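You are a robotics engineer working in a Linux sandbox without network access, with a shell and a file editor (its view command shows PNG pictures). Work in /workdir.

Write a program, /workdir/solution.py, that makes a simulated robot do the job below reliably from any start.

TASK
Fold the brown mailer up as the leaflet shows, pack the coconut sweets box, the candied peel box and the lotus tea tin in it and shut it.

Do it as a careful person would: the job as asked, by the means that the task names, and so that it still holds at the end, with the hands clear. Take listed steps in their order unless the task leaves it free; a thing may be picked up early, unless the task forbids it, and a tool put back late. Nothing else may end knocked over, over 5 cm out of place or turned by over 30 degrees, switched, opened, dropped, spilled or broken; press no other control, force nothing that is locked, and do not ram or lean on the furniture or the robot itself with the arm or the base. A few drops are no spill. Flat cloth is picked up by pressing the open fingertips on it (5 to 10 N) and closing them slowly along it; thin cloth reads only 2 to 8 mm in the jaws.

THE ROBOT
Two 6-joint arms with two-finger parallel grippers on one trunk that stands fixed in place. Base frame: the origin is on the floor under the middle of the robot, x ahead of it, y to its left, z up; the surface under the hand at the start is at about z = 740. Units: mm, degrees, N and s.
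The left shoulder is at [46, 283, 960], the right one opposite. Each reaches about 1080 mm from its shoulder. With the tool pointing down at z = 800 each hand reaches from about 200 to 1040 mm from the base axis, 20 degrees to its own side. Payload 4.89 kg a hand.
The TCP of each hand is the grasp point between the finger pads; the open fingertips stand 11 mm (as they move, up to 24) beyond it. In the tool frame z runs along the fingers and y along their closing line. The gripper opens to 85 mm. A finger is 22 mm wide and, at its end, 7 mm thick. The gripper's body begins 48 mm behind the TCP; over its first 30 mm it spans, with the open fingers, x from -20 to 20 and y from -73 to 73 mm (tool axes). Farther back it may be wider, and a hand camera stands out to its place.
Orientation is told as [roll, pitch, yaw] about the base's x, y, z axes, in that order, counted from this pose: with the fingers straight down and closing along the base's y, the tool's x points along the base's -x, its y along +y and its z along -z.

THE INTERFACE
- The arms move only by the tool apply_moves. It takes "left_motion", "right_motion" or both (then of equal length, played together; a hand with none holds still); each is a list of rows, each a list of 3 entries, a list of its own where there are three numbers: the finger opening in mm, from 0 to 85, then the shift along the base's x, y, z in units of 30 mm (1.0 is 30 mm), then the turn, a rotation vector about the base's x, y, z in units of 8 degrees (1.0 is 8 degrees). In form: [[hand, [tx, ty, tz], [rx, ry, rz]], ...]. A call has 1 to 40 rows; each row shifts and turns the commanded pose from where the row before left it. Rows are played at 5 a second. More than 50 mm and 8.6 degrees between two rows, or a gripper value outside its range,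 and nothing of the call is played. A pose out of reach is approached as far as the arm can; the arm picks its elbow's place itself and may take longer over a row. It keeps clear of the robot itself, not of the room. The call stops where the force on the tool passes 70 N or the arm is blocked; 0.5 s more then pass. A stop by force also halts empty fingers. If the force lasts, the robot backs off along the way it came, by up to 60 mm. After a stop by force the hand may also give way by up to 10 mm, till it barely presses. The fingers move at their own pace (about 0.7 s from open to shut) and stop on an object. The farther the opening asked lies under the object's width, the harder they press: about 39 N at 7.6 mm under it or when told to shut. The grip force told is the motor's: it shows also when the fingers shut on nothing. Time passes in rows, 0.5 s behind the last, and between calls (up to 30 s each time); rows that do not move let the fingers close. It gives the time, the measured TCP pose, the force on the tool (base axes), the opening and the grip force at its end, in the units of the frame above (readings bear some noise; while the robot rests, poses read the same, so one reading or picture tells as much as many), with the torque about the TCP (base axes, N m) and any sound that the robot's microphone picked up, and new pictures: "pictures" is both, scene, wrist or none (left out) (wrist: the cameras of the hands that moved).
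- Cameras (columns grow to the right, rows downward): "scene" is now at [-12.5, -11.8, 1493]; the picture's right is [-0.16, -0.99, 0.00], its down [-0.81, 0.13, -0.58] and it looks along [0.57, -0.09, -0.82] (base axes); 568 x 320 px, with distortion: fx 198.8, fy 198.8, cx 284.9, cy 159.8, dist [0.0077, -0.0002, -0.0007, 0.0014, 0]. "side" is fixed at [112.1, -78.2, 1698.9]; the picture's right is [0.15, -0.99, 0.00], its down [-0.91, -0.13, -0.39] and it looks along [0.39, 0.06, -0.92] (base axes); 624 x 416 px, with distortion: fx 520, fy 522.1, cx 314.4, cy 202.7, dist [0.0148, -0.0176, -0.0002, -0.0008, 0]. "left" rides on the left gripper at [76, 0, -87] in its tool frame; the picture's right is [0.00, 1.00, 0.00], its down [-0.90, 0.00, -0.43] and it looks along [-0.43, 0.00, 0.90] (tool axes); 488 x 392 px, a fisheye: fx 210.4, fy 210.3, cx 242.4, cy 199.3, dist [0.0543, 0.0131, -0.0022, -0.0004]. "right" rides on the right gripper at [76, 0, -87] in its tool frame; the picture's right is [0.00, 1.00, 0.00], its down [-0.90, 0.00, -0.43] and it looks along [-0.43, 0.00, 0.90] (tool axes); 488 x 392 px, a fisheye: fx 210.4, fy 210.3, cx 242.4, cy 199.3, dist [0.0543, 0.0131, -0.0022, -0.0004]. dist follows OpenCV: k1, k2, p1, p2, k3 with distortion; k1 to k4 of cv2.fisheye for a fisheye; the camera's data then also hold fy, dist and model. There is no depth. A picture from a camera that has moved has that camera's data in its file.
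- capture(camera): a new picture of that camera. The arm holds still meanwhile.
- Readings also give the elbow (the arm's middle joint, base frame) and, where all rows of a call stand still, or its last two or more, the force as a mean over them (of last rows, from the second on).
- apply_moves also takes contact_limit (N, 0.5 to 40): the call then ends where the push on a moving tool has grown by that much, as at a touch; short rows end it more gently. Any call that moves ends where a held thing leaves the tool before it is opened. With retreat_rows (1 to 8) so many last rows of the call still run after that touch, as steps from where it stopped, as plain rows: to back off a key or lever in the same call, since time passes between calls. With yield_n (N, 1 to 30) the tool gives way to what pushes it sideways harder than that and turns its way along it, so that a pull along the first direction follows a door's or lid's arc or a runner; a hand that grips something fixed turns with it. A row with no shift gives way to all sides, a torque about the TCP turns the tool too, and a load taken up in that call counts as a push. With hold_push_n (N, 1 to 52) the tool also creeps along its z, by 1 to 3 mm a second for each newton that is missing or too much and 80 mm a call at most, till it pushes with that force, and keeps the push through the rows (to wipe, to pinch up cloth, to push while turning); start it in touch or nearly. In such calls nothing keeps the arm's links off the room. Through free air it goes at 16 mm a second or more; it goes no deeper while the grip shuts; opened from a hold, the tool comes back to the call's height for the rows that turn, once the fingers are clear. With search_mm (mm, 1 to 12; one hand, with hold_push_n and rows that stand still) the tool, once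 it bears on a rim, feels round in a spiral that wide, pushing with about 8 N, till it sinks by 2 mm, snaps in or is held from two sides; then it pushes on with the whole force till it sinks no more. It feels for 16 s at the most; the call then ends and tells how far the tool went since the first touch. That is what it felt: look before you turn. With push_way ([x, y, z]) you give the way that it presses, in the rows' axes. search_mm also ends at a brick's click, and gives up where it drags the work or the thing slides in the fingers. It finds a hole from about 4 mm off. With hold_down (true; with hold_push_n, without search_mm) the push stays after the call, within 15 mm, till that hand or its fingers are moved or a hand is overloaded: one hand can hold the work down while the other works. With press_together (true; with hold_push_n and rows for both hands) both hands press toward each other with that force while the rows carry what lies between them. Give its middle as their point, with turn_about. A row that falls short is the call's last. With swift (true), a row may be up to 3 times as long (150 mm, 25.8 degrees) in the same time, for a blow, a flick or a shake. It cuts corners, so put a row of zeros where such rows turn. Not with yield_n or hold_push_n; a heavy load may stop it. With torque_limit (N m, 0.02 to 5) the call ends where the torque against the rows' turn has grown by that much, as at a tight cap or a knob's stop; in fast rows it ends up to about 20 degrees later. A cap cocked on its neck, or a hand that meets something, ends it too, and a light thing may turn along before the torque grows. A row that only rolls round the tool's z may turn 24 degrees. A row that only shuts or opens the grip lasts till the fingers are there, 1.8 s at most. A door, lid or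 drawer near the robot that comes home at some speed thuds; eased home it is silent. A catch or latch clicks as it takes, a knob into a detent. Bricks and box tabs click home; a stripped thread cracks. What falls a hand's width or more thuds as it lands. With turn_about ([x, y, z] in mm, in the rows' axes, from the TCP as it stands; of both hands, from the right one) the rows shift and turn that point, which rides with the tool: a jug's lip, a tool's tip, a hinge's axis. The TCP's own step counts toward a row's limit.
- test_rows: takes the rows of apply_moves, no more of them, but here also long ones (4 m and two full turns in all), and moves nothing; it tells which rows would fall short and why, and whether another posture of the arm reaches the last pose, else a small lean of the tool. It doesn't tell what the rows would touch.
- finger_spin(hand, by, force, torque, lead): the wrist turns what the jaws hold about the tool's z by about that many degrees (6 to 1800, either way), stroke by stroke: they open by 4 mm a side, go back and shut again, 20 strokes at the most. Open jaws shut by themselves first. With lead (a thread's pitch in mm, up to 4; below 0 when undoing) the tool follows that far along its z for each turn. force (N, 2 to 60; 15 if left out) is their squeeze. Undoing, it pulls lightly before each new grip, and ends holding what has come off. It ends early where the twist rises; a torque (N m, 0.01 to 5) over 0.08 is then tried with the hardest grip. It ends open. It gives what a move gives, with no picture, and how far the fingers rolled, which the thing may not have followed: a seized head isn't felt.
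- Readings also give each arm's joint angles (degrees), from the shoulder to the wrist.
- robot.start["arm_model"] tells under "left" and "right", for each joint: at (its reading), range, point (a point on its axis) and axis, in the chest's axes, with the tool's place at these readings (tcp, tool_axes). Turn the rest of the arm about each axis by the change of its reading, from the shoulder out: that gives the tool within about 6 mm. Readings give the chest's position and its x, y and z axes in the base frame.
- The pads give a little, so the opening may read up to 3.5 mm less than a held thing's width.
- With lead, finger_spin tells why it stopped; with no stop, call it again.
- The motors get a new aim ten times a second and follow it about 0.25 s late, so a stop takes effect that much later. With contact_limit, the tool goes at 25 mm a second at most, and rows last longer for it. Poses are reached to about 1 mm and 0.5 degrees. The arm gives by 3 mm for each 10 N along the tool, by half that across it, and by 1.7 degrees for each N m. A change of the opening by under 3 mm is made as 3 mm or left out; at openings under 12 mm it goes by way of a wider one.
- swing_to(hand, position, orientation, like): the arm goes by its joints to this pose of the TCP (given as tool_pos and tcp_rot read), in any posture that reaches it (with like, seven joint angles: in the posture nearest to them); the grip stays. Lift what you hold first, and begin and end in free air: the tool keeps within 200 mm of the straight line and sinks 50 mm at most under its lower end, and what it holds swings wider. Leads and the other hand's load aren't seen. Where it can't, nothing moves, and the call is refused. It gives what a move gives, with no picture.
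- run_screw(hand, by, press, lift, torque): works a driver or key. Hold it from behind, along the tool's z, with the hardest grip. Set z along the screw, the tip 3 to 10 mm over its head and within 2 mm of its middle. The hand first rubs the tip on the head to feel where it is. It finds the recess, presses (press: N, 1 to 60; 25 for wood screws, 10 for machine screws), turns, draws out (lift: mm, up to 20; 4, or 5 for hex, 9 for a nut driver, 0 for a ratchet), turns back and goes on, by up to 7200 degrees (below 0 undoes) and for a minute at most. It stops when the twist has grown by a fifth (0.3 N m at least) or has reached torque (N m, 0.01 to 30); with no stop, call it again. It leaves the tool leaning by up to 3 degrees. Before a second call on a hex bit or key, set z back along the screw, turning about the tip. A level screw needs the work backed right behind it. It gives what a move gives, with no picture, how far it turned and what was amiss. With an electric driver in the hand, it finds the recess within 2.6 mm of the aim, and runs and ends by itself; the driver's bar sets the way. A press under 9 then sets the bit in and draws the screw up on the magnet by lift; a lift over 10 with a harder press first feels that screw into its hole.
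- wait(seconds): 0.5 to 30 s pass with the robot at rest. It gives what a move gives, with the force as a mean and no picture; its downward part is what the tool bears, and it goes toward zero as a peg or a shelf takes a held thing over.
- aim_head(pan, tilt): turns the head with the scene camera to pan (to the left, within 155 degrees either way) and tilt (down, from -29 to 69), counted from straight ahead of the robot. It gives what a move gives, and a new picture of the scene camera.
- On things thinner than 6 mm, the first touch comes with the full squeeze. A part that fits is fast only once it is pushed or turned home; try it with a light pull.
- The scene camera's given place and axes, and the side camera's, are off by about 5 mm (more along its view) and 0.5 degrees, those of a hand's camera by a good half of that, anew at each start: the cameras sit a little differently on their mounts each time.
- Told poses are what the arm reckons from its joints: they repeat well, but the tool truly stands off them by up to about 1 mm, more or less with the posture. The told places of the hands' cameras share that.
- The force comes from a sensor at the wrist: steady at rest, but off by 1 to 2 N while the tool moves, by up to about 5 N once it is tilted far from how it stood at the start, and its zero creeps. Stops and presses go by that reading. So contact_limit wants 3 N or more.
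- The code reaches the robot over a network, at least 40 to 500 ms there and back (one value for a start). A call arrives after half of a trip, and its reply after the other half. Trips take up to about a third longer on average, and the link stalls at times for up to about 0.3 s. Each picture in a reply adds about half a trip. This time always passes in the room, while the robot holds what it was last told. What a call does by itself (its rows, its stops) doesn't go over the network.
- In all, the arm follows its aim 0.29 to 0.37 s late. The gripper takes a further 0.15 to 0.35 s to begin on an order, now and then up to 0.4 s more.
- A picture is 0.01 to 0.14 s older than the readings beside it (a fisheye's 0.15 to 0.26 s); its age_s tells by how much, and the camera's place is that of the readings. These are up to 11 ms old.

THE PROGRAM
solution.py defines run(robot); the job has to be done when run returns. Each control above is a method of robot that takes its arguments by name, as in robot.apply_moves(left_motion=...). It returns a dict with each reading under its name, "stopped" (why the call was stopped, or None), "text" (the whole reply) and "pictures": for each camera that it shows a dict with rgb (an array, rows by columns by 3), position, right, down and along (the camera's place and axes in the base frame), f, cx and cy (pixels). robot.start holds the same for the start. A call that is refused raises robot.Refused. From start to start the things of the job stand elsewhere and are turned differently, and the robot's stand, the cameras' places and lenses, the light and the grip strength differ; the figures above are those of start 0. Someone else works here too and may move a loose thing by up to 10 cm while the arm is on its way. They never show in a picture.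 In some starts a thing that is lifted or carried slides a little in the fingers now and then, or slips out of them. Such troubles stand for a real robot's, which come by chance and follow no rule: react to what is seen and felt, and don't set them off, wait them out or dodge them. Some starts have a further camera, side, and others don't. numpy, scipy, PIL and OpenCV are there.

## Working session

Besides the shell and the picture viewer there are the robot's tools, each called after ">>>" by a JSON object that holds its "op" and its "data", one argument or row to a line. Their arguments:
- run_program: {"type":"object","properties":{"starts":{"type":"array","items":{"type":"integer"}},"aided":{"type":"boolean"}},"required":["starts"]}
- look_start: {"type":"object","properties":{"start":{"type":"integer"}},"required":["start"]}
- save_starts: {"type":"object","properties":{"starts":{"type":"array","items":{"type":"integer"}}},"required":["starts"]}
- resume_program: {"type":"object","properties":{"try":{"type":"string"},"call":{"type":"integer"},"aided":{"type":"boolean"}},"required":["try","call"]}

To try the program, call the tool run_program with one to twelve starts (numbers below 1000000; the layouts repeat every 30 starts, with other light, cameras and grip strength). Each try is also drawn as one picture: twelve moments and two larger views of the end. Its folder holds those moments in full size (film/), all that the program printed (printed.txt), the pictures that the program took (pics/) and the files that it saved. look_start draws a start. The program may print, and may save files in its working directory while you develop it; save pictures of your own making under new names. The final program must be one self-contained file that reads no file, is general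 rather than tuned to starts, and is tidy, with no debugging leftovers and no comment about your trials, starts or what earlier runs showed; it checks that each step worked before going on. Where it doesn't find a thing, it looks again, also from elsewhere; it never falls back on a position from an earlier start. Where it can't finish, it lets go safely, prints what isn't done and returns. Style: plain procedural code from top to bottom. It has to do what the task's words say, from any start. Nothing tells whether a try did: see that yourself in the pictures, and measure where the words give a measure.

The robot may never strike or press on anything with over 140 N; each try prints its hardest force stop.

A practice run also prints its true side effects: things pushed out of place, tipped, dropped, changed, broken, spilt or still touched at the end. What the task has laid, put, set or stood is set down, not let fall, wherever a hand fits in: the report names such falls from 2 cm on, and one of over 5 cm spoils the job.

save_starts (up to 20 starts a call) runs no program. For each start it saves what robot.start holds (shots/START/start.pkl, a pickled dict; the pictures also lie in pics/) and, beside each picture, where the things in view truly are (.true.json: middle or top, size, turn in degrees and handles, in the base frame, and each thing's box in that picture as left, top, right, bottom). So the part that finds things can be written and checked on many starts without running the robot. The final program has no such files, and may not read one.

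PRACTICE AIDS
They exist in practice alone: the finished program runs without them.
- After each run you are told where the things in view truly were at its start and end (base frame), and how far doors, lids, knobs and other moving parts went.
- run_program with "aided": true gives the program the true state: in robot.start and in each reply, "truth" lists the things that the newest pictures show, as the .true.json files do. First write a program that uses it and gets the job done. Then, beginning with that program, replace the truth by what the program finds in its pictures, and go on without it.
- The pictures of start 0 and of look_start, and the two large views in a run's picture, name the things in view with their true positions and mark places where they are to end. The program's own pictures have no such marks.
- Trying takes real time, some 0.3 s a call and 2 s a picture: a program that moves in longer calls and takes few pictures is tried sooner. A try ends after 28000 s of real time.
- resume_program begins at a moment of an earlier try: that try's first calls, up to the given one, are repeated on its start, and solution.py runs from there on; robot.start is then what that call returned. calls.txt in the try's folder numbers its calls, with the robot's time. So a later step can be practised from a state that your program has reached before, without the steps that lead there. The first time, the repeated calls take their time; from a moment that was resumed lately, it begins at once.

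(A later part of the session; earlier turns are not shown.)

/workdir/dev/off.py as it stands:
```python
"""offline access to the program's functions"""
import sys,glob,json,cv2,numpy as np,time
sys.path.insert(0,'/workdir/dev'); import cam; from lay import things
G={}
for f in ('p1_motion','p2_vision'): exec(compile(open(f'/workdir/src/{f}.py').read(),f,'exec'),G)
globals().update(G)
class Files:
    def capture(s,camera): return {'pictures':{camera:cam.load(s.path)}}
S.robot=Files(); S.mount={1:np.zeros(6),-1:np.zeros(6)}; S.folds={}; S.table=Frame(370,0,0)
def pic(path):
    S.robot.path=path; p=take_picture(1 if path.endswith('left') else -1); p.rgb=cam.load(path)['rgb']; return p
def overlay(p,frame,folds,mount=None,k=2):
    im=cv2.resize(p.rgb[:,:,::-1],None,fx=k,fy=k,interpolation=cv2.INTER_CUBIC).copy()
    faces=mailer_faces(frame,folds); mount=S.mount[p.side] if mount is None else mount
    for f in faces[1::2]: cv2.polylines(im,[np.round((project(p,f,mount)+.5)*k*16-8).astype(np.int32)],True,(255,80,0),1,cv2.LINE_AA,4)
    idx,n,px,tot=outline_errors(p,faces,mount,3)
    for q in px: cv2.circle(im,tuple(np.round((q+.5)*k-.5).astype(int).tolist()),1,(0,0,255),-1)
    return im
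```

```bash
cd /workdir && cat src/p4_goods.py src/p5_run.py; cat dev/mk.py; cat dev/debug.py
```

```text
# ---------------------------------------------------------------- handling the goods

Grasp = namedtuple('Grasp', 'side place turn lean along width')
# the grip for packing (lean, shift along the good) and where it is set down and pushed to (u, v, v)
PACKING = {TIN: (20, 0, 20, -26, -51), COCONUT: (10, 0, 3, 30, 49), CANDIED: (10, -16, 3, -5, -5)}


def grasp_pose(grasp, place, turn, z, gap, rows=1):
    """The hand's pose with the grasped good's middle at this place and its underside at z."""
    heading = rot('z', turn - S.frame.turn)
    point = to_frame((place.x, place.y, TABLE_Z + z + 3.5 + 11 * abs(cos_sin(grasp.lean)[1])), S.frame)
    pose = tip(point + heading @ [grasp.along, 0, 0], heading @ axes(-grasp.lean), grasp.width)
    return pose._replace(gap=gap, rows=rows)


def hand_points(pose):
    """Points on the outside of fingers, knuckles, body and camera, in the base frame."""
    half, reach = pose.gap / 2, finger_reach(pose.gap)
    fingers = [(x, y * s, z) for s in HAND for width, y, z in (
        (11, half, reach), (11, half + 8, reach), (8, half + 15, reach - 12), (11, half + 21, reach - 26),
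        (14, half + 31, reach - 48), (18, 52 + half / 2, -50), (18, 66 + 0.4 * half, -68)) for x in (-width, 0, width)]
    body = [(x, y, z) for y in (-22, 22) for x, z in ((-56, -85), (-56, -120), (62, -94), (81, -85), (100, -113))]
    return to_base(np.array(fingers + body) @ pose.R.T + pose.p, S.frame)


def distance_to_block(points, frame, low, high):
    local = to_frame(points, frame)
    return np.linalg.norm(np.maximum(0, np.maximum(low - local, local - high)), axis=1).min()


def clearance(points, but):
    """How far these points stay from all that stands on the table, but for one good."""
    blocks = [(S.table, (-100, 360, 0), (500, 600, 35)), (S.table, (-100, 440, 0), (500, 600, 120)),    # next table
              (S.table, (383, -235, 0), (600, 235, 20)), (S.table, (420, -235, 0), (600, 235, 90))]    # leaflet
    blocks += [(Frame(*cap[:2], S.table.turn), (-27, -29, 0), (27, 29, 136)) for cap in S.housings]
    for name, place in S.goods.items():
        if name != but and name not in S.packed:
            size = np.array(GOODS[name])
            blocks.append((place, size * [-0.5, -0.5, 0], size * [0.5, 0.5, 1]))
    if S.folds.get('back'):
        blocks += [(S.frame, (-52, -95, 0), (52, 95, 57)), (S.frame, (44, -128, 54), (58, 128, 200))]
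    return min(distance_to_block(points, *block) for block in blocks)


def plan_grasp(name, packing):
    """The plainest grasp with room for the hand, and that room. For packing the grip is given."""
    place, (length, width, _) = S.goods[name], GOODS[name]
    side = LEFT if to_frame((place.x, place.y, 0), S.table)[1] > 0 else RIGHT
    if name == TIN:
        ways = [(turn, width) for turn in range(-135, 136, 15)]
    else:
        ways = [(wrap(place.turn + k), length if k % 180 else width) for k in range(0, 360, 180 if packing else 90)]
    grips = [PACKING[name][:2]] if packing else [(lean, 0) for lean in (0, -12, 12, -24, 24)]
    grasps = [Grasp(side, place, turn, lean, along, across)
              for turn, across in ways if abs(turn) <= 140 for lean, along in grips]
    rooms = [clearance(np.vstack([hand_points(grasp_pose(g, place, g.turn, z, min(g.width + 20, 85)))
                                  for z in (0, 20, 40)]), name) for g in grasps]
    best = np.argmax([min(room, 14) - abs(g.turn) / 60 - abs(g.lean) / 12 - 4 * (g.width > width)
                      for g, room in zip(grasps, rooms)])
    return grasps[best], rooms[best]


def rise(side, z):
    move({side: shifted(here(side), dz=max(0, z - here(side).p[2]))})


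def search_table(name):
    """Look over the whole work place for a good, from several sides."""
    for depth, left in ((290, 200), (170, 230), (400, 150)):
        for side in HAND:
            rise(side, 250)
        move({s: tip(to_frame(to_base((depth, left * s, 260), S.table), S.frame), axes(), 85) for s in HAND})
        found = find_good(name, look(*HAND), S.table, *WORK_PLACE)
        if found:
            return found


def pick_up(name, packing):
    """Look at the good from above, grasp it and lift it. Gives the grasp, or None if it got away."""
    for _ in range(4):
        grasp, room = plan_grasp(name, packing)
        if packing and room < 4:
            return None
        side, opening = grasp.side, min(grasp.width + 20, 85)
        rise(side, 170)
        move({side: grasp_pose(grasp, grasp.place, grasp.turn, 150, opening)})
        found = find_good(name, look(side), grasp.place, (-70, 70), (-70, 70))
        S.goods[name] = found or search_table(name)
        require(S.goods[name], f'the {name} was not found')
        turned = 0 if name == TIN else wrap(S.goods[name].turn - grasp.place.turn, 180)
        if found and np.hypot(found.x - grasp.place.x, found.y - grasp.place.y) < 6 and abs(turned) < 8:
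            break
    else:
        return None
    grasp = grasp._replace(place=found, turn=grasp.turn + turned)
    move({side: grasp_pose(grasp, found, grasp.turn, 32, opening)}, step=35)
    if move({side: grasp_pose(grasp, found, grasp.turn, 0, opening)}, step=5, contact_limit=6):
        if abs(set_gap(side, 0) - grasp.width) < 5:
            if move({side: grasp_pose(grasp, found, grasp.turn, 34, 0)}, step=15, carrying=True):
                return grasp
    set_gap(side, opening)
    return None


def holding(grasp):
    return abs(reading(grasp.side, 'finger_gap') - grasp.width) < 6


def set_down(grasp, place, turn, floor, slack):
    """Lower the good till it touches the floor and open. False if it meets something higher up."""
    side = grasp.side
    touching = grasp_pose(grasp, place, turn, floor, 0)
    move({side: shifted(touching, dz=-2)}, step=4, carrying=True, contact_limit=4)
    if holding(grasp) and here(side).p[2] - touching.p[2] > 14:
        return False
    set_gap(side, min(grasp.width + slack, 85))
    return True


def room_from_folding(name, place):
    """How far a good at this place stays from where blank, flaps and fingers will sweep."""
    size = np.array(GOODS[name]) / 2
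    corners = to_base([(a * size[0], b * size[1], 10) for a in (-1, 0, 1) for b in (-1, 0, 1)], place)
    room = min(distance_to_block(corners, S.table, *block) for block in (
        ((0, -240, 0), (185, 200, 30)), ((60, -195, 0), (185, 280, 30)), ((0, -188, 0), (350, 150, 30))))
    for share in np.linspace(0, 1, 5):
        blank = Frame(*(np.array(S.frame) * (1 - share) + np.array(on_table(*AT_EDGE)) * share))
        room = min(room, distance_to_block(np.vstack(mailer_faces(blank, {})), place, -size, size))
    return room


def parking_place(name):
    """A free place near the good where it is out of the way and can be taken for packing."""
    now, size = S.goods[name], np.array(GOODS[name]) / 2

    def merit(place):
        grasp = Grasp(LEFT, place, place.turn, *PACKING[name][:2], GOODS[name][1])
        corners = to_base([(a * size[0], b * size[1], 10) for a in (-1, 0, 1) for b in (-1, 0, 1)], place)
        room = clearance(np.vstack([hand_points(grasp_pose(grasp, place, place.turn, 0, grasp.width + 20)), corners]), name)
        if not S.folds and room > 0:
            room = min(room, room_from_folding(name, place))
        return min(room, 18) - np.hypot(place.x - now.x, place.y - now.y) / 40

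    return max((on_table(depth, left) for depth in range(190, 361, 17) for left in (-262, -245, -228, 200, 230, 260)),
               key=merit)


def move_aside(name):
    """Lay a good, lengthwise to the robot, where it is out of the way and easy to take."""
    for _ in range(6):
        grasp = pick_up(name, packing=False)
        if not grasp:
            continue
        side, goal = grasp.side, parking_place(name)
        turn = goal.turn + (0 if grasp.width == GOODS[name][1] else np.copysign(90, grasp.turn))
        turn = grasp.turn if name == TIN and abs(grasp.turn) < 30 else turn
        depth, left = to_frame((grasp.place.x, grasp.place.y, 0), S.table)[:2]
        inward = on_table(min(depth, 330), np.clip(left, -235, 250))
        if move({side: [grasp_pose(grasp, inward, grasp.turn, 34, 0), grasp_pose(grasp, goal, turn, 34, 0),
                        grasp_pose(grasp, goal, turn, 14, 0)]}, step=25, carrying=True) and holding(grasp):
            set_down(grasp, goal, turn, 0, 16)
            S.goods[name] = goal
        set_gap(side, min(grasp.width + 16, 85))
        rise(side, 170)
        S.goods[name] = find_good(name, look(side), S.goods[name], (-70, 70), (-70, 70)) or search_table(name)
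        require(S.goods[name], f'the {name} was not found')
        if np.hypot(S.goods[name].x - goal.x, S.goods[name].y - goal.y) < 15:
            return
    raise Trouble(f'the {name} could not be moved aside')


def look_inside(side):
    """From above the lid: where in the mailer's frame each good lies in it (u, v, turn)."""
    rise(side, 170)
    move({side: [outlook(side), tip((45, 0, 235), axes(), 60)]})
    pictures, inside = look(side), {}
    for name in GOODS:
        found = find_good(name, pictures, S.frame, (-50, 51), (-87, 88), packed=True)
        if found:
            inside[name] = (*to_frame((found.x, found.y, 0), S.frame)[:2], found.turn - S.frame.turn)
    move({side: outlook(side)})
    return inside


def nudge(side, name, u, v, goal):
    """Push a good along the mailer's floor towards a side wall with the shut fingers."""
    way, R = np.sign(goal - v), axes(-PACKING[name][0])
    reach = way * (GOODS[name][1] / 2 + 7.5)
    start = v - reach - 8 * way
    move({side: [tip((u - 10, start, 85), R), tip((u, start, 62), R, rows=3), tip((u, start, 34), R)]}, step=20)
    if move({side: tip((u, start, 15), R)}, step=5, contact_limit=5):
        move({side: [tip((u, goal - reach, 15), R), tip((u, goal - reach - 6 * way, 15), R)]}, step=6)
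    move({side: [shifted(here(side), dz=50), tip((u - 20, start, 95), R)]}, step=25)


def pack(name):
    """Take a good from the table and lay it in its place in the mailer."""
    _, _, u, v, final_v = PACKING[name]
    for _ in range(4):
        if plan_grasp(name, packing=True)[1] < 4:
            move_aside(name)
        grasp = pick_up(name, packing=True)
        if not grasp:
            continue
        side = grasp.side

        def at(u, v, z, turn=S.frame.turn, gap=0):
            return grasp_pose(grasp, Frame(*to_base((u, v, 0), S.frame)[:2], 0), turn, z, gap)

        lies = to_frame((grasp.place.x, grasp.place.y, 0), S.frame)
        if (move({side: [at(min(lies[0], 200), 240 * side, 40, grasp.turn), at(-20, 240 * side, 40), at(-15, 150 * side, 72),
                         at(u - 14, v, 72), at(u, v, 61), at(u, v, 30)]}, step=22, carrying=True) and holding(grasp)
                and set_down(grasp, Frame(*to_base((u, v, 0), S.frame)[:2], 0), S.frame.turn, CARD, 7)):
            move({side: [at(u, v, 56, gap=grasp.width + 7), at(u - 12, v, 82, gap=grasp.width + 7)]}, step=25)
            if final_v != v:
                nudge(side, name, u, v, final_v)
            move({side: tip((-30, 150 * side, 110), axes(-10), 60)})
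        inside = look_inside(side)
        if name in inside:
            S.packed[name] = inside[name]
            return
        S.goods[name] = search_table(name)
        require(S.goods[name], f'the {name} was not found')
    raise Trouble(f'the {name} could not be packed')


# ---------------------------------------------------------------- the job

def clear_work_place():
    for name in GOODS:
        if room_from_folding(name, S.goods[name]) < 8:
            move_aside(name)
    slide_blank(on_table(*AT_EDGE))


def fold_long_walls():
    fold_back_wall()
    inspect(LEFT, RIGHT)
    fold_front_wall()
    inspect(LEFT, RIGHT)


def fold_all_ears():
    hold_front_wall(LEFT)
    carry_mailer(LEFT, on_table(125, 70))
    inspect(RIGHT)
    fold_ears(RIGHT)
    inspect(RIGHT)
    release_front_wall(LEFT)
    move({LEFT: outlook(LEFT)})
    hold_front_wall(RIGHT)
    carry_mailer(RIGHT, on_table(125, -20))
    inspect(LEFT)
    fold_ears(LEFT)
    inspect(LEFT)


def fold_left_wall():
    raise_side_wall(LEFT)
    square_back_wall(LEFT)
    lock_side_wall(LEFT)
    inspect(LEFT)


def fold_right_wall():
    carry_mailer(RIGHT, on_table(125, 70))
    release_front_wall(RIGHT)
    inspect(LEFT, RIGHT)
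    hold_front_wall(LEFT)
    inspect(RIGHT)
    raise_side_wall(RIGHT)
    lock_side_wall(RIGHT)
    inspect(RIGHT)
    carry_mailer(LEFT, on_table(max(125, 510 - S.table.x), 5))
    release_front_wall(LEFT)
    inspect(LEFT, RIGHT)


def pack_goods():
    for name in GOODS:
        pack(name)
        inspect(LEFT, RIGHT)


def fold_wings():
    for side in HAND:
        fold_wing(side)
        inspect(LEFT, RIGHT)


def fold_tuck():
    hold_side_wall()
    crease_tuck_flap()
    release_side_wall()
    inspect(LEFT, RIGHT)


def shut():
    shut_lid()
    inspect(LEFT, RIGHT)


STAGES = [survey, clear_work_place, fold_long_walls, fold_all_ears, fold_left_wall, fold_right_wall, pack_goods,
          fold_wings, fold_tuck, shut]


def begin(robot):
    S.robot, S.reply = robot, robot.start
    S.aim = {s: measured_pose(s, min(85.0, float(reading(s, 'finger_gap')))) for s in HAND}
    S.mount = {s: np.zeros(6) for s in HAND}
    S.table, S.frame = Frame(370, 0, 0), Frame(0, 0, 0)
    S.folds, S.goods, S.packed, S.housings, S.clicked = {}, {}, {}, [], False


def run(robot):
    begin(robot)
    for stage in STAGES:
        stage()
"""mk.py [final] [from RUN STAGE] [to STAGE] [exp FILE]"""
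import sys,glob
a=sys.argv[1:]; s=''.join(open(f).read() for f in sorted(glob.glob('/workdir/src/p*.py')))
if 'final' not in a:
    res='None'
    if 'from' in a:
        i=a.index('from'); d=glob.glob(f'/workdir/runs/{a[i+1]}*')[0]; res=open(f'{d}/state{a[i+2]}.txt').read(); print('resume',d.split('/')[-1],'call',eval(res)[1])
    s+=open('/workdir/dev/debug.py').read()+f"_RESUME = {res}\n_LAST = {a[a.index('to')+1] if 'to' in a else 99}\n"
    if 'exp' in a: s+=open(a[a.index('exp')+1]).read()
compile(s,'solution','exec'); open('/workdir/solution.py','w').write(s)


# ======================= development only
import sys, pickle, base64, traceback, inspect as _I
_D = SimpleNamespace(calls=0, truth={}, pics=0, rec=[], last={}, lid=None)
_KEY = {'front': 'FW', 'back': 'BW', 'lid': 'L', 'tuck': 'TF', 'front ear': 'FE', 'back ear': 'BE', 'wing': 'LW', 'outer': 'OW', 'top': 'WT', 'inner': 'IW'}
def _short(n): return _KEY[n] if isinstance(n, str) else 'RL'[n[1] > 0] + _KEY[n[0]]
def _where():
    skip = ('move', 'call', '_where', 'run', 'set_gap', 'wait', 'look', 'take_picture', '<listcomp>', '_wrapped', 'rise')
    out = []; f = sys._getframe()
    while f:
        if f.f_globals is globals() and f.f_code.co_name not in skip and f.f_code.co_name[0] != '_': out.append(f'{f.f_code.co_name}:{f.f_lineno}')
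        f = f.f_back
    return '<'.join(out[:2])
def _angles(names=None):
    A = {''.join(w[0] for w in n.split()[2:]).upper(): t['now'] for n, t in _D.truth.items() if 'now' in t and 'mailer' in n}
    return {k: v for k, v in A.items() if not names or k in names}
def _tframe():
    t = _D.truth.get('brown mailer')
    return Frame(t['centre'][0], t['centre'][1], wrap(t['yaw'] + 90)) if t else None
def _state():
    t = _tframe(); s = ' '.join(f'{k}={v:.0f}' for k, v in sorted(_angles().items()) if abs(v) > 2.5)
    if t: s += f' box{np.round(to_frame((t.x, t.y, 0), S.frame)[:2]).astype(int).tolist()},{t.turn - S.frame.turn:.0f}'
    k = _D.truth.get('brown mailer tuck flap')
    if k and 744 < k['centre'][2] < 840 and not S.folds: s += f" tz{k['centre'][2] - 740:.0f}"
    return s.replace(', ', ',')
class _Proxy:
    def __init__(s, robot): s.robot = robot; s.start = robot.start; s.Refused = robot.Refused
    def __getattr__(s, name):
        def call(**k):
            r = getattr(s.robot, name)(**k); _D.calls += 1
            if r.get('truth'): _D.truth = {t['name']: t for t in r['truth']}
            for n, t in _D.truth.items():
                if n in GOODS or n == 'brown mailer':
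                    c = np.array(t['centre']); o = _D.last.get(n); _D.last[n] = c
                    far = min(np.linalg.norm(c - r[h + '_tool_pos']) for h in ('left', 'right')) if 'left_tool_pos' in r else 999
                    if o is not None and np.linalg.norm(c - o) > 25 and 'slide_blank' not in _where() and 'carry' not in _where() and (n == 'brown mailer' or far > 45):
                        print('    0 MOVED', _D.calls, _where(), n[:7], np.round(c - o).tolist(), 'tilt', t.get('tilt'))
            if name == 'capture': _D.pics += 1; return r
            if 'L' in _angles(): _D.lid = (_angles()['L'], _angles().get('TF'))
            F = {h[0]: np.round(np.array(r[h + '_contact_force']) @ rot('z', S.frame.turn)).astype(int).tolist() for h in ('left', 'right')}
            notes = [l[:110] for l in r['text'].split('\n') if 'heard' in l or 'out of reach' in l]
            if r['stopped']: notes.append('STOP ' + r['stopped'][:75])
            line = f"{_D.calls} t{r['t']:.0f} {_where()} {F} g{r['left_finger_gap']},{r['right_finger_gap']} {_state()} {' '.join(notes)}".replace(', ', ',').replace("'", '')
            _D.full.write(line + '\n')
            dull = all('heard: click' in n or ('left the tool' in n and 'pack' not in line and 'pick' not in line and 'aside' not in line) or ('changed by as much' in n and ('set_down' in line or 'shut_lid' in line)) for n in notes)
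            if not dull or max(np.linalg.norm(f) for f in F.values()) > 38: print('   ', line)
            return r
        return call
def _dump(): return pickle.dumps({k: _plain(v) for k, v in vars(S).items() if k not in ('robot', 'reply')})
def _plain(v):
    if isinstance(v, Frame): return ('F', *map(float, v))
    if isinstance(v, Pose): return ('P', *v)
    if isinstance(v, dict): return {k: _plain(x) for k, x in v.items()}
    return v
def _rich(v):
    if isinstance(v, tuple) and v and isinstance(v[0], str) and v[0] in 'FP': return (Frame if v[0] == 'F' else Pose)(*v[1:])
    if isinstance(v, dict): return {k: _rich(x) for k, x in v.items()}
    return v
_fm, _fg = find_mailer, find_good
def find_mailer(sides, *a, **k):
    before, pre = S.frame, _dump()
    try: return _fm(sides, *a, **k)
    finally:
        t, A = _tframe(), _angles(); d = to_frame((S.frame.x, S.frame.y, 0), before)
        _D.rec.append(dict(kind='mailer', pics=list(range(_D.pics - len(sides), _D.pics)), state=pre, truth=_D.truth, where=_where()))
        seen = ' '.join(f"{_short(n)}={v:.0f}/{A.get(_short(n), np.nan):.0f}" for n, v in getattr(S, 'seen', {}).items() if v != S.folds.get(n, 0))
        print(f"  look {_D.calls} {_where().split('<')[-1]} sh{getattr(S, 'share', 0):.2f} moved({d[0]:.1f},{d[1]:.1f},{S.frame.turn - before.turn:.1f})"
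              + (f" err({S.frame.x - t.x:.1f},{S.frame.y - t.y:.1f},{S.frame.turn - t.turn:.1f})" if t else '') + ' ' + seen.replace('/nan', ''))
def find_good(name, pictures, frame, us, vs, packed=False, **k):
    r = _fg(name, pictures, frame, us, vs, packed, **k); t = _D.truth.get(name)
    _D.rec.append(dict(kind='good', name=name, pics=list(range(_D.pics - len(pictures), _D.pics)), state=_dump(), truth=_D.truth, args=(tuple(frame), us, vs, packed)))
    s = f"  {name[:4]} {_D.calls} {_where().split('<')[0]} sc{S.score:.2f}"
    if r: s += f" at{np.round(to_frame((r.x, r.y, 0), S.frame if packed else S.table)[:2]).astype(int).tolist()},{wrap(r.turn, 180):.0f}"
    if r and t: s += f" err({r.x - t['centre'][0]:.1f},{r.y - t['centre'][1]:.1f},{0 if name == TIN else wrap(r.turn - t['yaw'], 180):.0f}) z{t['centre'][2] - 740:.0f} tilt{t.get('tilt')}"
    if not r and t: s += f" MISSED true{np.round(to_frame(t['centre'], S.frame if packed else S.table)).astype(int).tolist()} tilt{t.get('tilt')}"
    if r or not packed or (t and np.abs(to_frame(t['centre'], S.frame)[:2]).max() < 90): print(s.replace(', ', ','))
    return r
def run(robot):
    sys.stdout = open('log.txt', 'w', buffering=1); _D.full = open('full.txt', 'w', buffering=1)
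    try:
        begin(_Proxy(robot)); first = 0
        if _RESUME:
            first, _D.calls, blob = _RESUME
            vars(S).update({k: _rich(v) for k, v in pickle.loads(base64.b64decode(blob)).items()})
        for i, stage in list(enumerate(STAGES))[first:_LAST + 1]:
            print(f'STAGE {i} {stage.__name__} call {_D.calls} t={S.reply.get("t")}')
            open(f'state{i}.txt', 'w').write(repr((i, _D.calls, base64.b64encode(_dump()).decode())))
            stage()
            if i == 0: print('  table', np.round(S.table, 1), 'blank', np.round(S.frame, 1), _tframe(), len(S.housings), {s: np.round(m, 1).tolist() for s, m in S.mount.items()})
        print('DONE', _state(), 'LID', _D.lid)
    except Exception:
        print('FAILED', _state()); print(''.join(traceback.format_exc().splitlines(True)[-7:]))
    pickle.dump(_D.rec, open('rec.pkl', 'wb'))
    sys.stdout.close(); sys.stdout = sys.__stdout__
```

```bash
cd /workdir; ls runs/054_start1 runs/054_start1/film runs/054_start1/pics | head -120; cat runs/054_start1/log.txt | sed -n '/STAGE 6/,/STAGE 7/p'
```

```text
runs/054_start1:
calls.txt
film
film.png
full.txt
log.txt
pics
printed.txt
rec.pkl
solution.py
state0.txt
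state1.txt
state2.txt
state3.txt
state4.txt
state5.txt
state6.txt
state7.txt
state8.txt
state9.txt

runs/054_start1/film:
00_0s.png
01_24s.png
02_59s.png
03_83s.png
04_113s.png
05_165s.png
06_210s.png
07_301s.png
08_375s.png
09_465s.png
10_646s.png
11_706s.png

runs/054_start1/pics:
000_left.json
000_left.png
000_right.json
000_right.png
000_scene.json
000_scene.png
000_side.json
000_side.png
003_left.json
003_left.png
004_right.json
004_right.png
008_left.json
008_left.png
009_right.json
009_right.png
013_left.json
013_left.png
014_right.json
014_right.png
017_left.json
017_left.png
018_right.json
018_right.png
023_right.json
023_right.png
037_right.json
037_right.png
042_left.json
042_left.png
056_left.json
056_left.png
061_right.json
061_right.png
075_right.json
075_right.png
078_left.json
078_left.png
079_right.json
079_right.png
089_left.json
089_left.png
090_right.json
090_right.png
100_left.json
100_left.png
101_right.json
101_right.png
111_left.json
111_left.png
112_right.json
112_right.png
135_left.json
135_left.png
136_right.json
136_right.png
151_left.json
151_left.png
152_right.json
152_right.png
160_right.json
160_right.png
173_right.json
173_right.png
183_left.json
183_left.png
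196_left.json
196_left.png
234_left.json
234_left.png
240_left.json
240_left.png
241_right.json
241_right.png
247_right.json
247_right.png
278_right.json
278_right.png
284_left.json
284_left.png
285_right.json
285_right.png
289_right.json
289_right.png
STAGE 6 pack_goods call 244 t=457.5
  lotu 248 find_good:1199 sc0.88 at[242,-228],0 err(1.6,0.8,0) z12 tilt0
  lotu 265 find_good:1199 sc0.92 at[17,-51],-0 err(-2.1,1.5,0) z15 tilt0
  look 270 inspect:510 sh0.96 moved(-0.0,-0.0,0.0) err(0.5,-0.5,-0.1) L=0/1 TF=1/1 LLW=-0/0 RLW=-1/0
  coco 274 find_good:1199 sc0.94 at[243,258],0 err(1.1,-1.7,0) z11 tilt0
    0 MOVED 282 look_inside:983<pack:1026 coconut [1.0, 16.0, -123.0] tilt 180
  lotu 284 find_good:1199 sc0.93 at[18,-53],-0 err(-2.1,-1.0,0) z15 tilt0
  coco 284 find_good:1199 sc0.96 at[2,45],-4 err(-0.9,-1.5,-0) z14 tilt180
  look 289 inspect:510 sh0.97 moved(0.0,1.0,-0.0) err(0.6,-0.4,-0.2) L=1/1 TF=0/1 LLW=-0/0 RLW=-1/0
  cand 293 find_good:1199 sc0.96 at[326,-246],0 err(0.1,0.8,-1) z10 tilt0
  lotu 306 find_good:1199 sc0.95 at[19,-52],-0 err(-0.6,0.0,0) z15 tilt0
  coco 306 find_good:1199 sc0.97 at[4,48],-4 err(0.7,0.6,1) z14 tilt180
  cand 306 find_good:1199 sc0.87 at[5,-4],4 err(2.0,0.1,3) z13 tilt0
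  look 311 inspect:510 sh0.96 moved(0.1,-0.1,-0.0) err(0.7,-0.5,-0.2) L=1/1 TF=1/1 LLW=0/0 RLW=-2/0
STAGE 7 fold_wings call 311 t=560.0
```

```bash
cd /workdir && awk '$1>=262 && $1<=290' runs/054_start1/full.txt | cut -c1-110; cat runs/054_start1/printed.txt | head -30; ls runs/054_start1/*
```

```text
262 t490 look_inside:982<pack:1026 {l: [0,0,-1],r: [0,-1,-1]} g59.9,60.8 FW=90 LWT=90 RBE=89 RFE=89 RIW=89 ROW
263 t492 look_inside:983<pack:1026 {l: [0,1,-1],r: [0,1,-1]} g59.9,60.8 BW=89 LBE=89 LFE=89 LIW=89 LOW=90 LWT=
264 t494 look_inside:984<pack:1026 {l: [0,0,-1],r: [1,0,-1]} g59.9,60.8 BW=89 LBE=89 LFE=89 LIW=89 LOW=90 LWT=
266 t495 look_inside:989<pack:1026 {l: [0,0,0],r: [-1,1,0]} g59.9,60.8 LBE=89 LIW=89 LOW=90 LWT=90 RIW=89 ROW=
267 t497 inspect:508<pack_goods:1090 {l: [0,0,0],r: [0,1,-1]} g59.9,60.8 LBE=89 LIW=89 LOW=90 LWT=90 RIW=89 RO
268 t498 find_mailer:482<find_mailer:1189 {l: [0,0,0],r: [0,1,-1]} g59.9,60.8 LBE=89 LIW=89 LOW=90 LWT=90 RIW=
271 t499 pick_up:893<pack:1010 {l: [0,0,0],r: [0,1,0]} g59.9,60.8 LBE=89 LIW=89 LOW=90 LWT=90 RIW=89 ROW=90 RW
272 t501 pick_up:894<pack:1010 {l: [0,0,0],r: [0,1,-1]} g56.0,60.8 LBE=89 LWT=90 RBE=89 RFE=89 RIW=89 ROW=90 R
273 t502 pick_up:895<pack:1010 {l: [0,0,0],r: [0,1,0]} g56.0,60.8 LBE=89 LWT=90 RBE=89 RFE=89 RIW=89 ROW=90 RW
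275 t504 pick_up:904<pack:1010 {l: [0,0,0],r: [0,0,0]} g56.0,60.8 LBE=89 LIW=89 LOW=90 LWT=90 RWT=90 box[-1,0]
276 t506 pick_up:905<pack:1010 {l: [-1,0,0],r: [0,0,-1]} g56.0,60.8 LBE=89 LIW=89 LOW=90 LWT=90 RWT=90 box[-1,
277 t508 pick_up:906<pack:1010 {l: [-1,0,0],r: [0,0,0]} g36.1,60.8 LBE=89 LIW=89 LOW=90 LWT=90 RWT=90 box[-1,0
278 t509 pick_up:907<pack:1010 {l: [0,0,-1],r: [0,1,0]} g36.1,60.8 LBE=89 LIW=89 LOW=90 LWT=90 RWT=90 box[-1,0
279 t514 pack:1019<pack_goods:1089 {l: [-1,0,0],r: [0,0,0]} g36.1,60.8 BW=89 FW=90 LBE=89 LFE=89 LIW=89 LOW=90
280 t516 set_down:921<pack:1021 {l: [0,0,0],r: [-1,0,-1]} g36.1,60.8 BW=89 FW=90 LBE=89 LFE=89 LIW=89 LOW=90 L
281 t518 look_inside:982<pack:1026 {l: [0,0,-1],r: [-1,0,-1]} g36.1,60.8 BW=89 FW=90 LBE=89 LFE=89 LIW=89 LOW=
282 t520 look_inside:983<pack:1026 {l: [0,0,-1],r: [0,0,0]} g59.9,60.8 BW=89 LWT=90 RBE=89 RFE=89 RIW=89 ROW=9
283 t521 look_inside:984<pack:1026 {l: [1,0,0],r: [0,0,0]} g59.9,60.8 BW=89 LWT=90 RBE=89 RFE=89 RIW=89 ROW=90
285 t523 look_inside:989<pack:1026 {l: [0,0,-1],r: [0,0,0]} g59.9,60.8 LBE=89 LIW=89 LOW=90 LWT=90 RIW=89 ROW=
286 t525 inspect:508<pack_goods:1090 {l: [0,0,-1],r: [0,0,-1]} g59.9,60.8 LBE=89 LIW=89 LOW=90 LWT=90 RIW=89 R
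287 t526 find_mailer:482<find_mailer:1189 {l: [0,0,-1],r: [0,0,0]} g59.9,60.8 LBE=89 LIW=89 LOW=90 LWT=90 RIW=
290 t527 pick_up:893<pack:1010 {l: [0,0,-1],r: [0,0,-1]} g59.9,60.8 LBE=89 LIW=89 LOW=90 LWT=90 RIW=89 ROW=90 
runs/054_start1/calls.txt
runs/054_start1/film.png
runs/054_start1/full.txt
runs/054_start1/log.txt
runs/054_start1/printed.txt
runs/054_start1/rec.pkl
runs/054_start1/solution.py
runs/054_start1/state0.txt
runs/054_start1/state1.txt
runs/054_start1/state2.txt
runs/054_start1/state3.txt
runs/054_start1/state4.txt
runs/054_start1/state5.txt
runs/054_start1/state6.txt
runs/054_start1/state7.txt
runs/054_start1/state8.txt
runs/054_start1/state9.txt

runs/054_start1/film:
00_0s.png
01_24s.png
02_59s.png
03_83s.png
04_113s.png
05_165s.png
06_210s.png
07_301s.png
08_375s.png
09_465s.png
10_646s.png
11_706s.png

runs/054_start1/pics:
000_left.json
000_left.png
000_right.json
000_right.png
000_scene.json
000_scene.png
000_side.json
000_side.png
003_left.json
003_left.png
004_right.json
004_right.png
008_left.json
008_left.png
009_right.json
009_right.png
013_left.json
013_left.png
014_right.json
014_right.png
017_left.json
017_left.png
018_right.json
018_right.png
023_right.json
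023_right.png
037_right.json
037_right.png
042_left.json
042_left.png
056_left.json
056_left.png
061_right.json
061_right.png
075_right.json
075_right.png
078_left.json
078_left.png
079_right.json
079_right.png
089_left.json
089_left.png
090_right.json
090_right.png
100_left.json
100_left.png
101_right.json
101_right.png
111_left.json
111_left.png
112_right.json
112_right.png
135_left.json
135_left.png
136_right.json
136_right.png
151_left.json
151_left.png
152_right.json
152_right.png
160_right.json
160_right.png
173_right.json
173_right.png
183_left.json
183_left.png
196_left.json
196_left.png
234_left.json
234_left.png
240_left.json
240_left.png
241_right.json
241_right.png
247_right.json
247_right.png
278_right.json
278_right.png
284_left.json
284_left.png
285_right.json
285_right.png
289_right.json
289_right.png
308_right.json
308_right.png
312_left.json
312_left.png
313_right.json
313_right.png
317_left.json
317_left.png
328_left.json
328_left.png
332_left.json
332_left.png
333_right.json
333_right.png
337_right.json
337_right.png
351_right.json
351_right.png
355_left.json
355_left.png
356_right.json
356_right.png
368_left.json
368_left.png
369_right.json
369_right.png
381_left.json
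381_left.png
382_right.json
382_right.png
400_left.json
400_left.png
401_right.json
401_right.png
417_left.json
417_left.png
418_right.json
418_right.png
```

```bash
cd /workdir && awk '$1==279 || $1==280 || $1==281' runs/054_start1/full.txt; sed -n '/^28[0-2]/p;/^30[0-9]/p' runs/054_start1/calls.txt | cut -c1-250 | head; grep -h set_down runs/054_*/full.txt | grep -o 'STOP.*' | sort | uniq -c; grep -h 'set_down' runs/054_*/full.txt | grep -v STOP | grep -c .
```

```text
279 t514 pack:1019<pack_goods:1089 {l: [-1,0,0],r: [0,0,0]} g36.1,60.8 BW=89 FW=90 LBE=89 LFE=89 LIW=89 LOW=90 LWT=90 RIW=89 RWT=90 box[-1,-1],0 
280 t516 set_down:921<pack:1021 {l: [0,0,0],r: [-1,0,-1]} g36.1,60.8 BW=89 FW=90 LBE=89 LFE=89 LIW=89 LOW=90 LWT=90 RIW=89 RWT=90 box[0,-1],0 STOP stopped in row 5 (left hand): the force on the tool changed by as much as w
281 t518 look_inside:982<pack:1026 {l: [0,0,-1],r: [-1,0,-1]} g36.1,60.8 BW=89 FW=90 LBE=89 LFE=89 LIW=89 LOW=90 LWT=90 box[0,-1],0 
280 516.1 s apply_moves
281 517.5 s apply_moves
282 520.1 s apply_moves
300 548.0 s apply_moves
301 549.8 s apply_moves
302 551.4 s apply_moves
303 552.4 s apply_moves
304 554.4 s apply_moves
305 555.5 s wait
306 555.6 s capture
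      5 STOP stopped in row 4 (left hand): the force on the tool changed by as much as w
     11 STOP stopped in row 4 (right hand): the force on the tool changed by as much as 
      1 STOP stopped in row 5 (left hand): the force on the tool changed by as much as w
      6 STOP stopped in row 8 (left hand): the force on the tool changed by as much as w
     15 STOP stopped in row 8 (right hand): the force on the tool changed by as much as 
41
```

```bash
cd /workdir && cat dev/sum.sh dev/logs.sh dev/f.sh; cat dev/t11.py; sh dev/sum.sh 054 | head -120
```

```text
# sum.sh RUNNUMBER
cd /workdir; for r in $(ls -d runs/$1*); do echo "== $r"; grep -E '^    [0-9]|FAILED|DONE|Trouble|MISSED|Error|sh0\.[0-7]|^[A-Z][a-z]+ ' $r/log.txt | sed -E 's/ find_good:[0-9]+//; s/ inspect:[0-9]+//; s/ tilt0//; s/ (L|R)(BE|FE|IW|OW|WT)=(8[5-9]|9[0-4])//g; s/ STOP stopped in/ STOP/; s/\{l: //; s/,r: //' | cut -c1-${W:-165} | head -${H:-14}; done; date +%H:%M
# logs.sh N [pattern]: logs of the last N runs
cd /workdir; for r in $(ls -d runs/* | tail -$1); do echo "== $r"; if [ -n "$2" ]; then grep -E "$2" $r/log.txt; else grep -v "STOP.*held thing left\|set_down.*STOP" $r/log.txt; fi | sed -E 's/ find_good:[0-9]+//; s/ inspect:[0-9]+//; s/ tilt0//; s/ STOP stopped in/ STOP/' | cut -c1-${W:-170}; done; date +%H:%M
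# f.sh RUN first last [keys regex]: calls of a run, only the angles asked for
cd /workdir; python3 - "$@" <<'PY'
import sys,glob,re
a=sys.argv[1:]; d=glob.glob(f'runs/{a[0]}*')[-1]; keys=a[3] if len(a)>3 else '.*'
for l in open(d+'/full.txt'):
    n=int(l.split()[0])
    if int(a[1])<=n<=int(a[2]):
        l=re.sub(r'<\w+:\d+','',l.rstrip()); l=re.sub(r' ([A-Z]+)=-?\d+',lambda m:m.group(0) if re.fullmatch(keys,m.group(1)) else '',l)
        print(l.replace('{l: ','').replace(',r: ','').replace('}','').replace('stopped in ','')[:190])
PY
import sys,pickle,glob; sys.path.insert(0,'/workdir/dev')
from off import *
import off
def plain_to(v):
    if isinstance(v, tuple) and v and isinstance(v[0], str) and v[0] in 'FP': return (Frame if v[0] == 'F' else Pose)(*v[1:])
    if isinstance(v, dict): return {k: plain_to(x) for k, x in v.items()}
    return v
def records(run):
    d=glob.glob(f'/workdir/runs/{run}*')[0]; files=sorted((f[:-4] for f in glob.glob(d+'/pics/*.png')),key=lambda f:int(f.split('/')[-1].split('_')[0]))
    files=[f for f in files if int(f.split('/')[-1].split('_')[0])>0]
    for r in pickle.load(open(d+'/rec.pkl','rb')):
        r['files']=[files[i] for i in r['pics'] if i<len(files)]; yield r
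def load(r):
    vars(S).update({k:plain_to(v) for k,v in pickle.loads(r['state']).items()}); return [pic(f) for f in r['files']]
if __name__=='__main__':
    R=[r for r in records('049') if r['kind']=='good']
    ims=[]
    for i in (2,5,11):
        r=R[i]; P=load(r); print(r['name'],r['files'])
        p=P[-1]; im=p.rgb[:,:,::-1].copy(); im[np.isnan(p.hidden)]=im[np.isnan(p.hidden)]//2+np.array([100,0,100],np.uint8); ims.append(im)
    cv2.imwrite('/workdir/v/a.png',np.hstack(ims))
== runs/054_start0
DONE LLW=96 RLW=92 box[0,0],0 LID (91.5, 88.0)
== runs/054_start1
    0 MOVED 282 look_inside:983<pack:1026 coconut [1.0, 16.0, -123.0] tilt 180
DONE LLW=93 RLW=96 box[0,0],0 LID (91.5, 88.0)
== runs/054_start10
DONE LLW=95 RLW=94 box[-1,0],-0 LID (91.4, 88.2)
== runs/054_start2
DONE LLW=96 RLW=93 box[-1,1],-0 LID (91.4, 88.1)
== runs/054_start6
    0 MOVED 246 nudge:1000<pack:1024 lotus t [1.0, -27.0, 0.0] tilt 0
DONE LLW=93 RLW=94 box[-1,-1],-1 LID (91.4, 88.1)
== runs/054_start7
DONE LIW=97 LLW=94 LWT=82 RLW=95 box[0,0],1 LID (91.5, 88.0)
== runs/054_start8
DONE LLW=94 RLW=94 box[0,1],0 LID (91.5, 88.0)
== runs/054_start9
    0 MOVED 278 pick_up:904<pack:1010 candied [9.0, 52.0, 0.0] tilt 0
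    0 MOVED 279 pick_up:905<pack:1010 candied [8.0, 46.0, 0.0] tilt 0
  cand 285 sc0.00 MISSED true[344,-131,10]
DONE LLW=95 RLW=94 box[0,1],0 LID (91.4, 88.1)
15:55
```

```bash
cd /workdir && ls runs | tr '\n' ' '; echo; for r in 029 030 031 032; do echo "== $r"; grep -n -i "left the tool" runs/${r}_*/printed.txt | cut -c1-260 | tail -5; done; grep -h "left the tool" runs/049*/full.txt runs/05*/full.txt | grep -E "pack|pick|aside" | cut -c1-200
```

```text
003_start0 004_start0 005_start0 006_start0 007_start0 008_start0 009_start0 010_start0 011_start5 012_start5 013_start0 014_start0 015_start0 016_start0 017_start0 018_start0 019_start0 020_start0 021_start0 022_start0 023_start0 024_start0 025_start0 026_start0 027_start0 028_start0 029_start0 030_start0 031_start0 032_start0 033_start0 034_start0 035_start0 036_start0 037_start0 038_start0 039_start0 040_start0 041_start0 042_start0 043_start0 044_start0 045_start0 046_start0 047_start0 048_start1 049_start1 050_start1 051_start2 051_start3 052_start2 053_start3 053_start4 053_start5 054_start0 054_start1 054_start10 054_start2 054_start6 054_start7 054_start8 054_start9 
== 029
== 030
== 031
== 032
```

```bash
cd /workdir && sed -E 's/ find_good:[0-9]+//; s/ inspect:[0-9]+//; s/ tilt0//' runs/054_start7/log.txt | cut -c1-170; cat dev/off.py; cat dev/t7.py | head -50
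```

```text
STAGE 0 survey call 0 t=0.0
  lotu 16 sc0.92 at[343,-209],-0 err(-0.4,-1.3,0) z12
  coco 16 sc0.88 at[162,190],10 err(-0.2,0.5,-1) z11
  cand 16 sc0.87 at[262,-212],60 err(-1.4,2.0,1) z10
  table [ 3.025e+02 -4.580e+01 -2.000e-01] blank [ 405.4 -116.3   13.4] Frame(x=406.0, y=-116.0, turn=14.0) 3 {1: [-2.8, 2.3, -3.3, 0.2, -0.3, 0.2], -1: [-1.0, 0.8, 3.3, 
STAGE 1 clear_work_place call 16 t=18.1
  lotu 20 sc0.94 at[344,-208],-0 err(0.1,-0.8,0) z12
  lotu 31 sc0.96 at[342,-229],-0 err(-0.5,-0.3,0) z12
  coco 35 sc0.95 at[164,189],12 err(2.0,-0.2,1) z11
  coco 46 sc0.96 at[240,199],-0 err(0.4,-0.9,-0) z11
  cand 50 sc0.96 at[262,-213],58 err(-1.1,0.7,-1) z10
  cand 61 sc0.96 at[257,-227],2 err(-1.5,0.6,2) z10
  look 65 sh0.97 moved(0.1,-0.1,0.0) err(-0.5,-0.3,-0.5) 
  look 75 sh0.90 moved(7.7,-11.3,3.4) err(0.1,-0.4,0.1) 
  look 85 sh0.91 moved(2.4,-2.3,0.8) err(-0.2,-0.4,-0.4) 
STAGE 2 fold_long_walls call 85 t=112.3
  look 104 sh0.88 moved(-4.2,1.2,-0.8) err(-0.4,-0.2,-0.2) BW=82 L=5/1 TF=0/1 LLW=1/-1 RLW=2/0
  look 117 sh0.95 moved(1.6,0.5,-0.9) err(-0.8,-0.7,-0.0) BW=81 FW=83 L=6/1 TF=-0/1 LLW=1/-1 RLW=1/0
STAGE 3 fold_all_ears call 117 t=194.1
  look 124 sh0.87 moved(-1.9,-0.4,-0.3) err(-0.1,-0.7,-0.5) BW=80/82 FW=84/90 L=5/1 TF=-1 LLW=1/-1 RLW=0/0
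  look 135 sh0.87 moved(-0.5,0.3,0.0) err(-0.6,-0.4,-0.5) BW=79/80 FW=83/90 L=2/1 TF=-1 LLW=-1/-1 RLW=-1/0
  look 144 sh0.90 moved(-0.8,-0.0,-0.3) err(0.6,-0.4,-0.5) BW=79/79 FW=84/90 L=1/1 TF=2 LLW=1/-1 RLW=1/0
  look 155 sh0.91 moved(-0.5,-0.4,-0.1) err(0.1,0.3,-0.6) BW=79/79 FW=84/90 L=1/1 TF=1 LLW=0/-1 RLW=-0/0
STAGE 4 fold_left_wall call 155 t=289.7
  look 187 sh0.99 moved(0.4,-0.0,0.2) err(0.5,0.2,-0.4) L=-1/1 TF=2 LLW=-2 RLW=-1/0
STAGE 5 fold_right_wall call 187 t=354.6
  look 194 sh0.88 moved(-1.0,-0.5,-0.2) err(-0.2,-0.8,-0.4) L=-1/1 TF=2/1 LLW=-2/-1 RLW=-2/0
  look 199 sh0.87 moved(-2.0,-1.5,-0.3) err(-0.2,-1.3,0.3) L=-1/1 TF=-1 LLW=-4/-1 RLW=-3/0
  look 228 sh0.83 moved(0.1,0.6,0.0) err(-0.1,-0.7,0.3) L=0/1 TF=0 LLW=-2/-1 RLW=-2/0
  look 235 sh0.93 moved(0.1,0.4,-0.2) err(0.1,-0.3,-0.4) L=-0/1 TF=2/1 LLW=-0/-1 RLW=-1/0
STAGE 6 pack_goods call 235 t=432.6
  lotu 239 sc0.92 at[344,-228],-0 err(1.5,0.2,0) z12
  lotu 256 sc0.87 at[17,-54],-0 err(-0.8,0.5,0) z15
  look 261 sh0.92 moved(-0.0,0.1,0.0) err(0.1,-0.3,-0.4) L=-0/1 TF=1/1 LLW=-0/-1 RLW=-1/0
  coco 265 sc0.95 at[241,200],-0 err(0.9,-0.4,-0) z11
  lotu 282 sc0.82 at[18,-54],-0 err(-0.8,0.6,0) z15
  coco 282 sc0.92 at[4,49],-4 err(0.4,-1.8,-0) z14
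  look 287 sh0.93 moved(0.2,-0.2,0.0) err(0.3,-0.5,-0.4) L=-0/1 TF=2/1 LLW=-0/-1 RLW=-1/0
  cand 291 sc0.96 at[258,-228],-0 err(-1.0,-0.4,-0) z10
  lotu 304 sc0.86 at[17,-54],-0 err(-0.6,0.4,0) z15
  coco 304 sc0.96 at[3,51],-4 err(-0.9,-0.5,-0) z14
  cand 304 sc0.83 at[4,-8],4 err(0.2,-2.0,4) z13
  look 309 sh0.92 moved(-0.2,0.2,0.1) err(0.1,-0.3,-0.3) L=-0/1 TF=1/1 LLW=-1/-1 RLW=-1/0
STAGE 7 fold_wings call 309 t=545.5
  look 321 sh0.92 moved(0.5,-0.3,-0.2) err(-0.4,-0.6,-0.5) LLW=94/94 L=-0/0 TF=1/0 RLW=-1/0
  look 333 sh0.93 moved(-0.3,0.1,-0.6) err(-0.6,-0.5,-0.1) LLW=94/94 RLW=98/95 L=-0/-0 TF=1/0
STAGE 8 fold_tuck call 333 t=607.1
  look 351 sh0.99 moved(1.0,1.0,-0.4) err(0.3,-0.6,-0.5) LLW=93/94 RLW=97/95 TF=56/56 L=-2/-3
STAGE 9 shut call 351 t=645.1
  look 367 sh0.99 moved(0.9,-0.4,4.6) err(0.2,0.1,-0.9) TF=85 L=90
DONE LBE=89 LFE=89 LIW=97 LLW=94 LOW=90 LWT=82 RFE=89 RIW=90 RLW=95 ROW=90 RWT=89 box[0,0],1 LID (91.5, 88.0)
"""offline access to the program's functions"""
import sys,glob,json,cv2,numpy as np,time
sys.path.insert(0,'/workdir/dev'); import cam; from lay import things
G={}
for f in ('p1_motion','p2_vision'): exec(compile(open(f'/workdir/src/{f}.py').read(),f,'exec'),G)
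globals().update(G)
class Files:
    def capture(s,camera): return {'pictures':{camera:cam.load(s.path)}}
S.robot=Files(); S.mount={1:np.zeros(6),-1:np.zeros(6)}; S.folds={}; S.table=Frame(370,0,0)
def pic(path):
    S.robot.path=path; p=take_picture(1 if path.endswith('left') else -1); p.rgb=cam.load(path)['rgb']; return p
def overlay(p,frame,folds,mount=None,k=2):
    im=cv2.resize(p.rgb[:,:,::-1],None,fx=k,fy=k,interpolation=cv2.INTER_CUBIC).copy()
    faces=mailer_faces(frame,folds); mount=S.mount[p.side] if mount is None else mount
    for f in faces[1::2]: cv2.polylines(im,[np.round((project(p,f,mount)+.5)*k*16-8).astype(np.int32)],True,(255,80,0),1,cv2.LINE_AA,4)
    idx,n,px,tot=outline_errors(p,faces,mount,3)
    for q in px: cv2.circle(im,tuple(np.round((q+.5)*k-.5).astype(int).tolist()),1,(0,0,255),-1)
    return im
from off import *
for n in range(30):
    T=things(n); g=lambda k:[t for t in T if t['name']==k]; m=g('brown mailer')[0]
    S.table=Frame(370,0,0); S.mount={1:np.zeros(6),-1:np.zeros(6)}; t0=time.time()
    P=[pic(f'/workdir/shots/{n}/pics/000_{h}') for h in('left','right')]
    f0=search_mailer(P,range(-48,49,4)); f,folds,mo,share=fit_mailer(P,f0,{},True); S.mount=mo; S.frame=f
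    tr=np.array([*m['centre'][:2],m['yaw']+90])
    try: e=find_table_edge(P)
    except Exception as x: e=Frame(0,0,0)
    S.table=Frame(e.x or 370,0,0); H=find_housings(P)
    out=''
    for k in GOODS:
        r=find_good(k,P,S.table,(0,400),(-440,440)); t=g(k)[0]
        out+=f" {k[:3]}{S.score:.2f}"+(f"({r.x-t['centre'][0]:.0f},{r.y-t['centre'][1]:.0f},{0 if k==TIN else wrap(r.turn-t['yaw'],180):.0f})" if r else '')
    print(n,np.round(f0-tr).tolist(),np.round(f-tr,1).tolist(),f'{share:.2f} e{e.x:.1f},{e.turn}',[int(h[1]-g('filter housing')[0]['centre'][1]) for h in H],out,f'{time.time()-t0:.1f}s')
```

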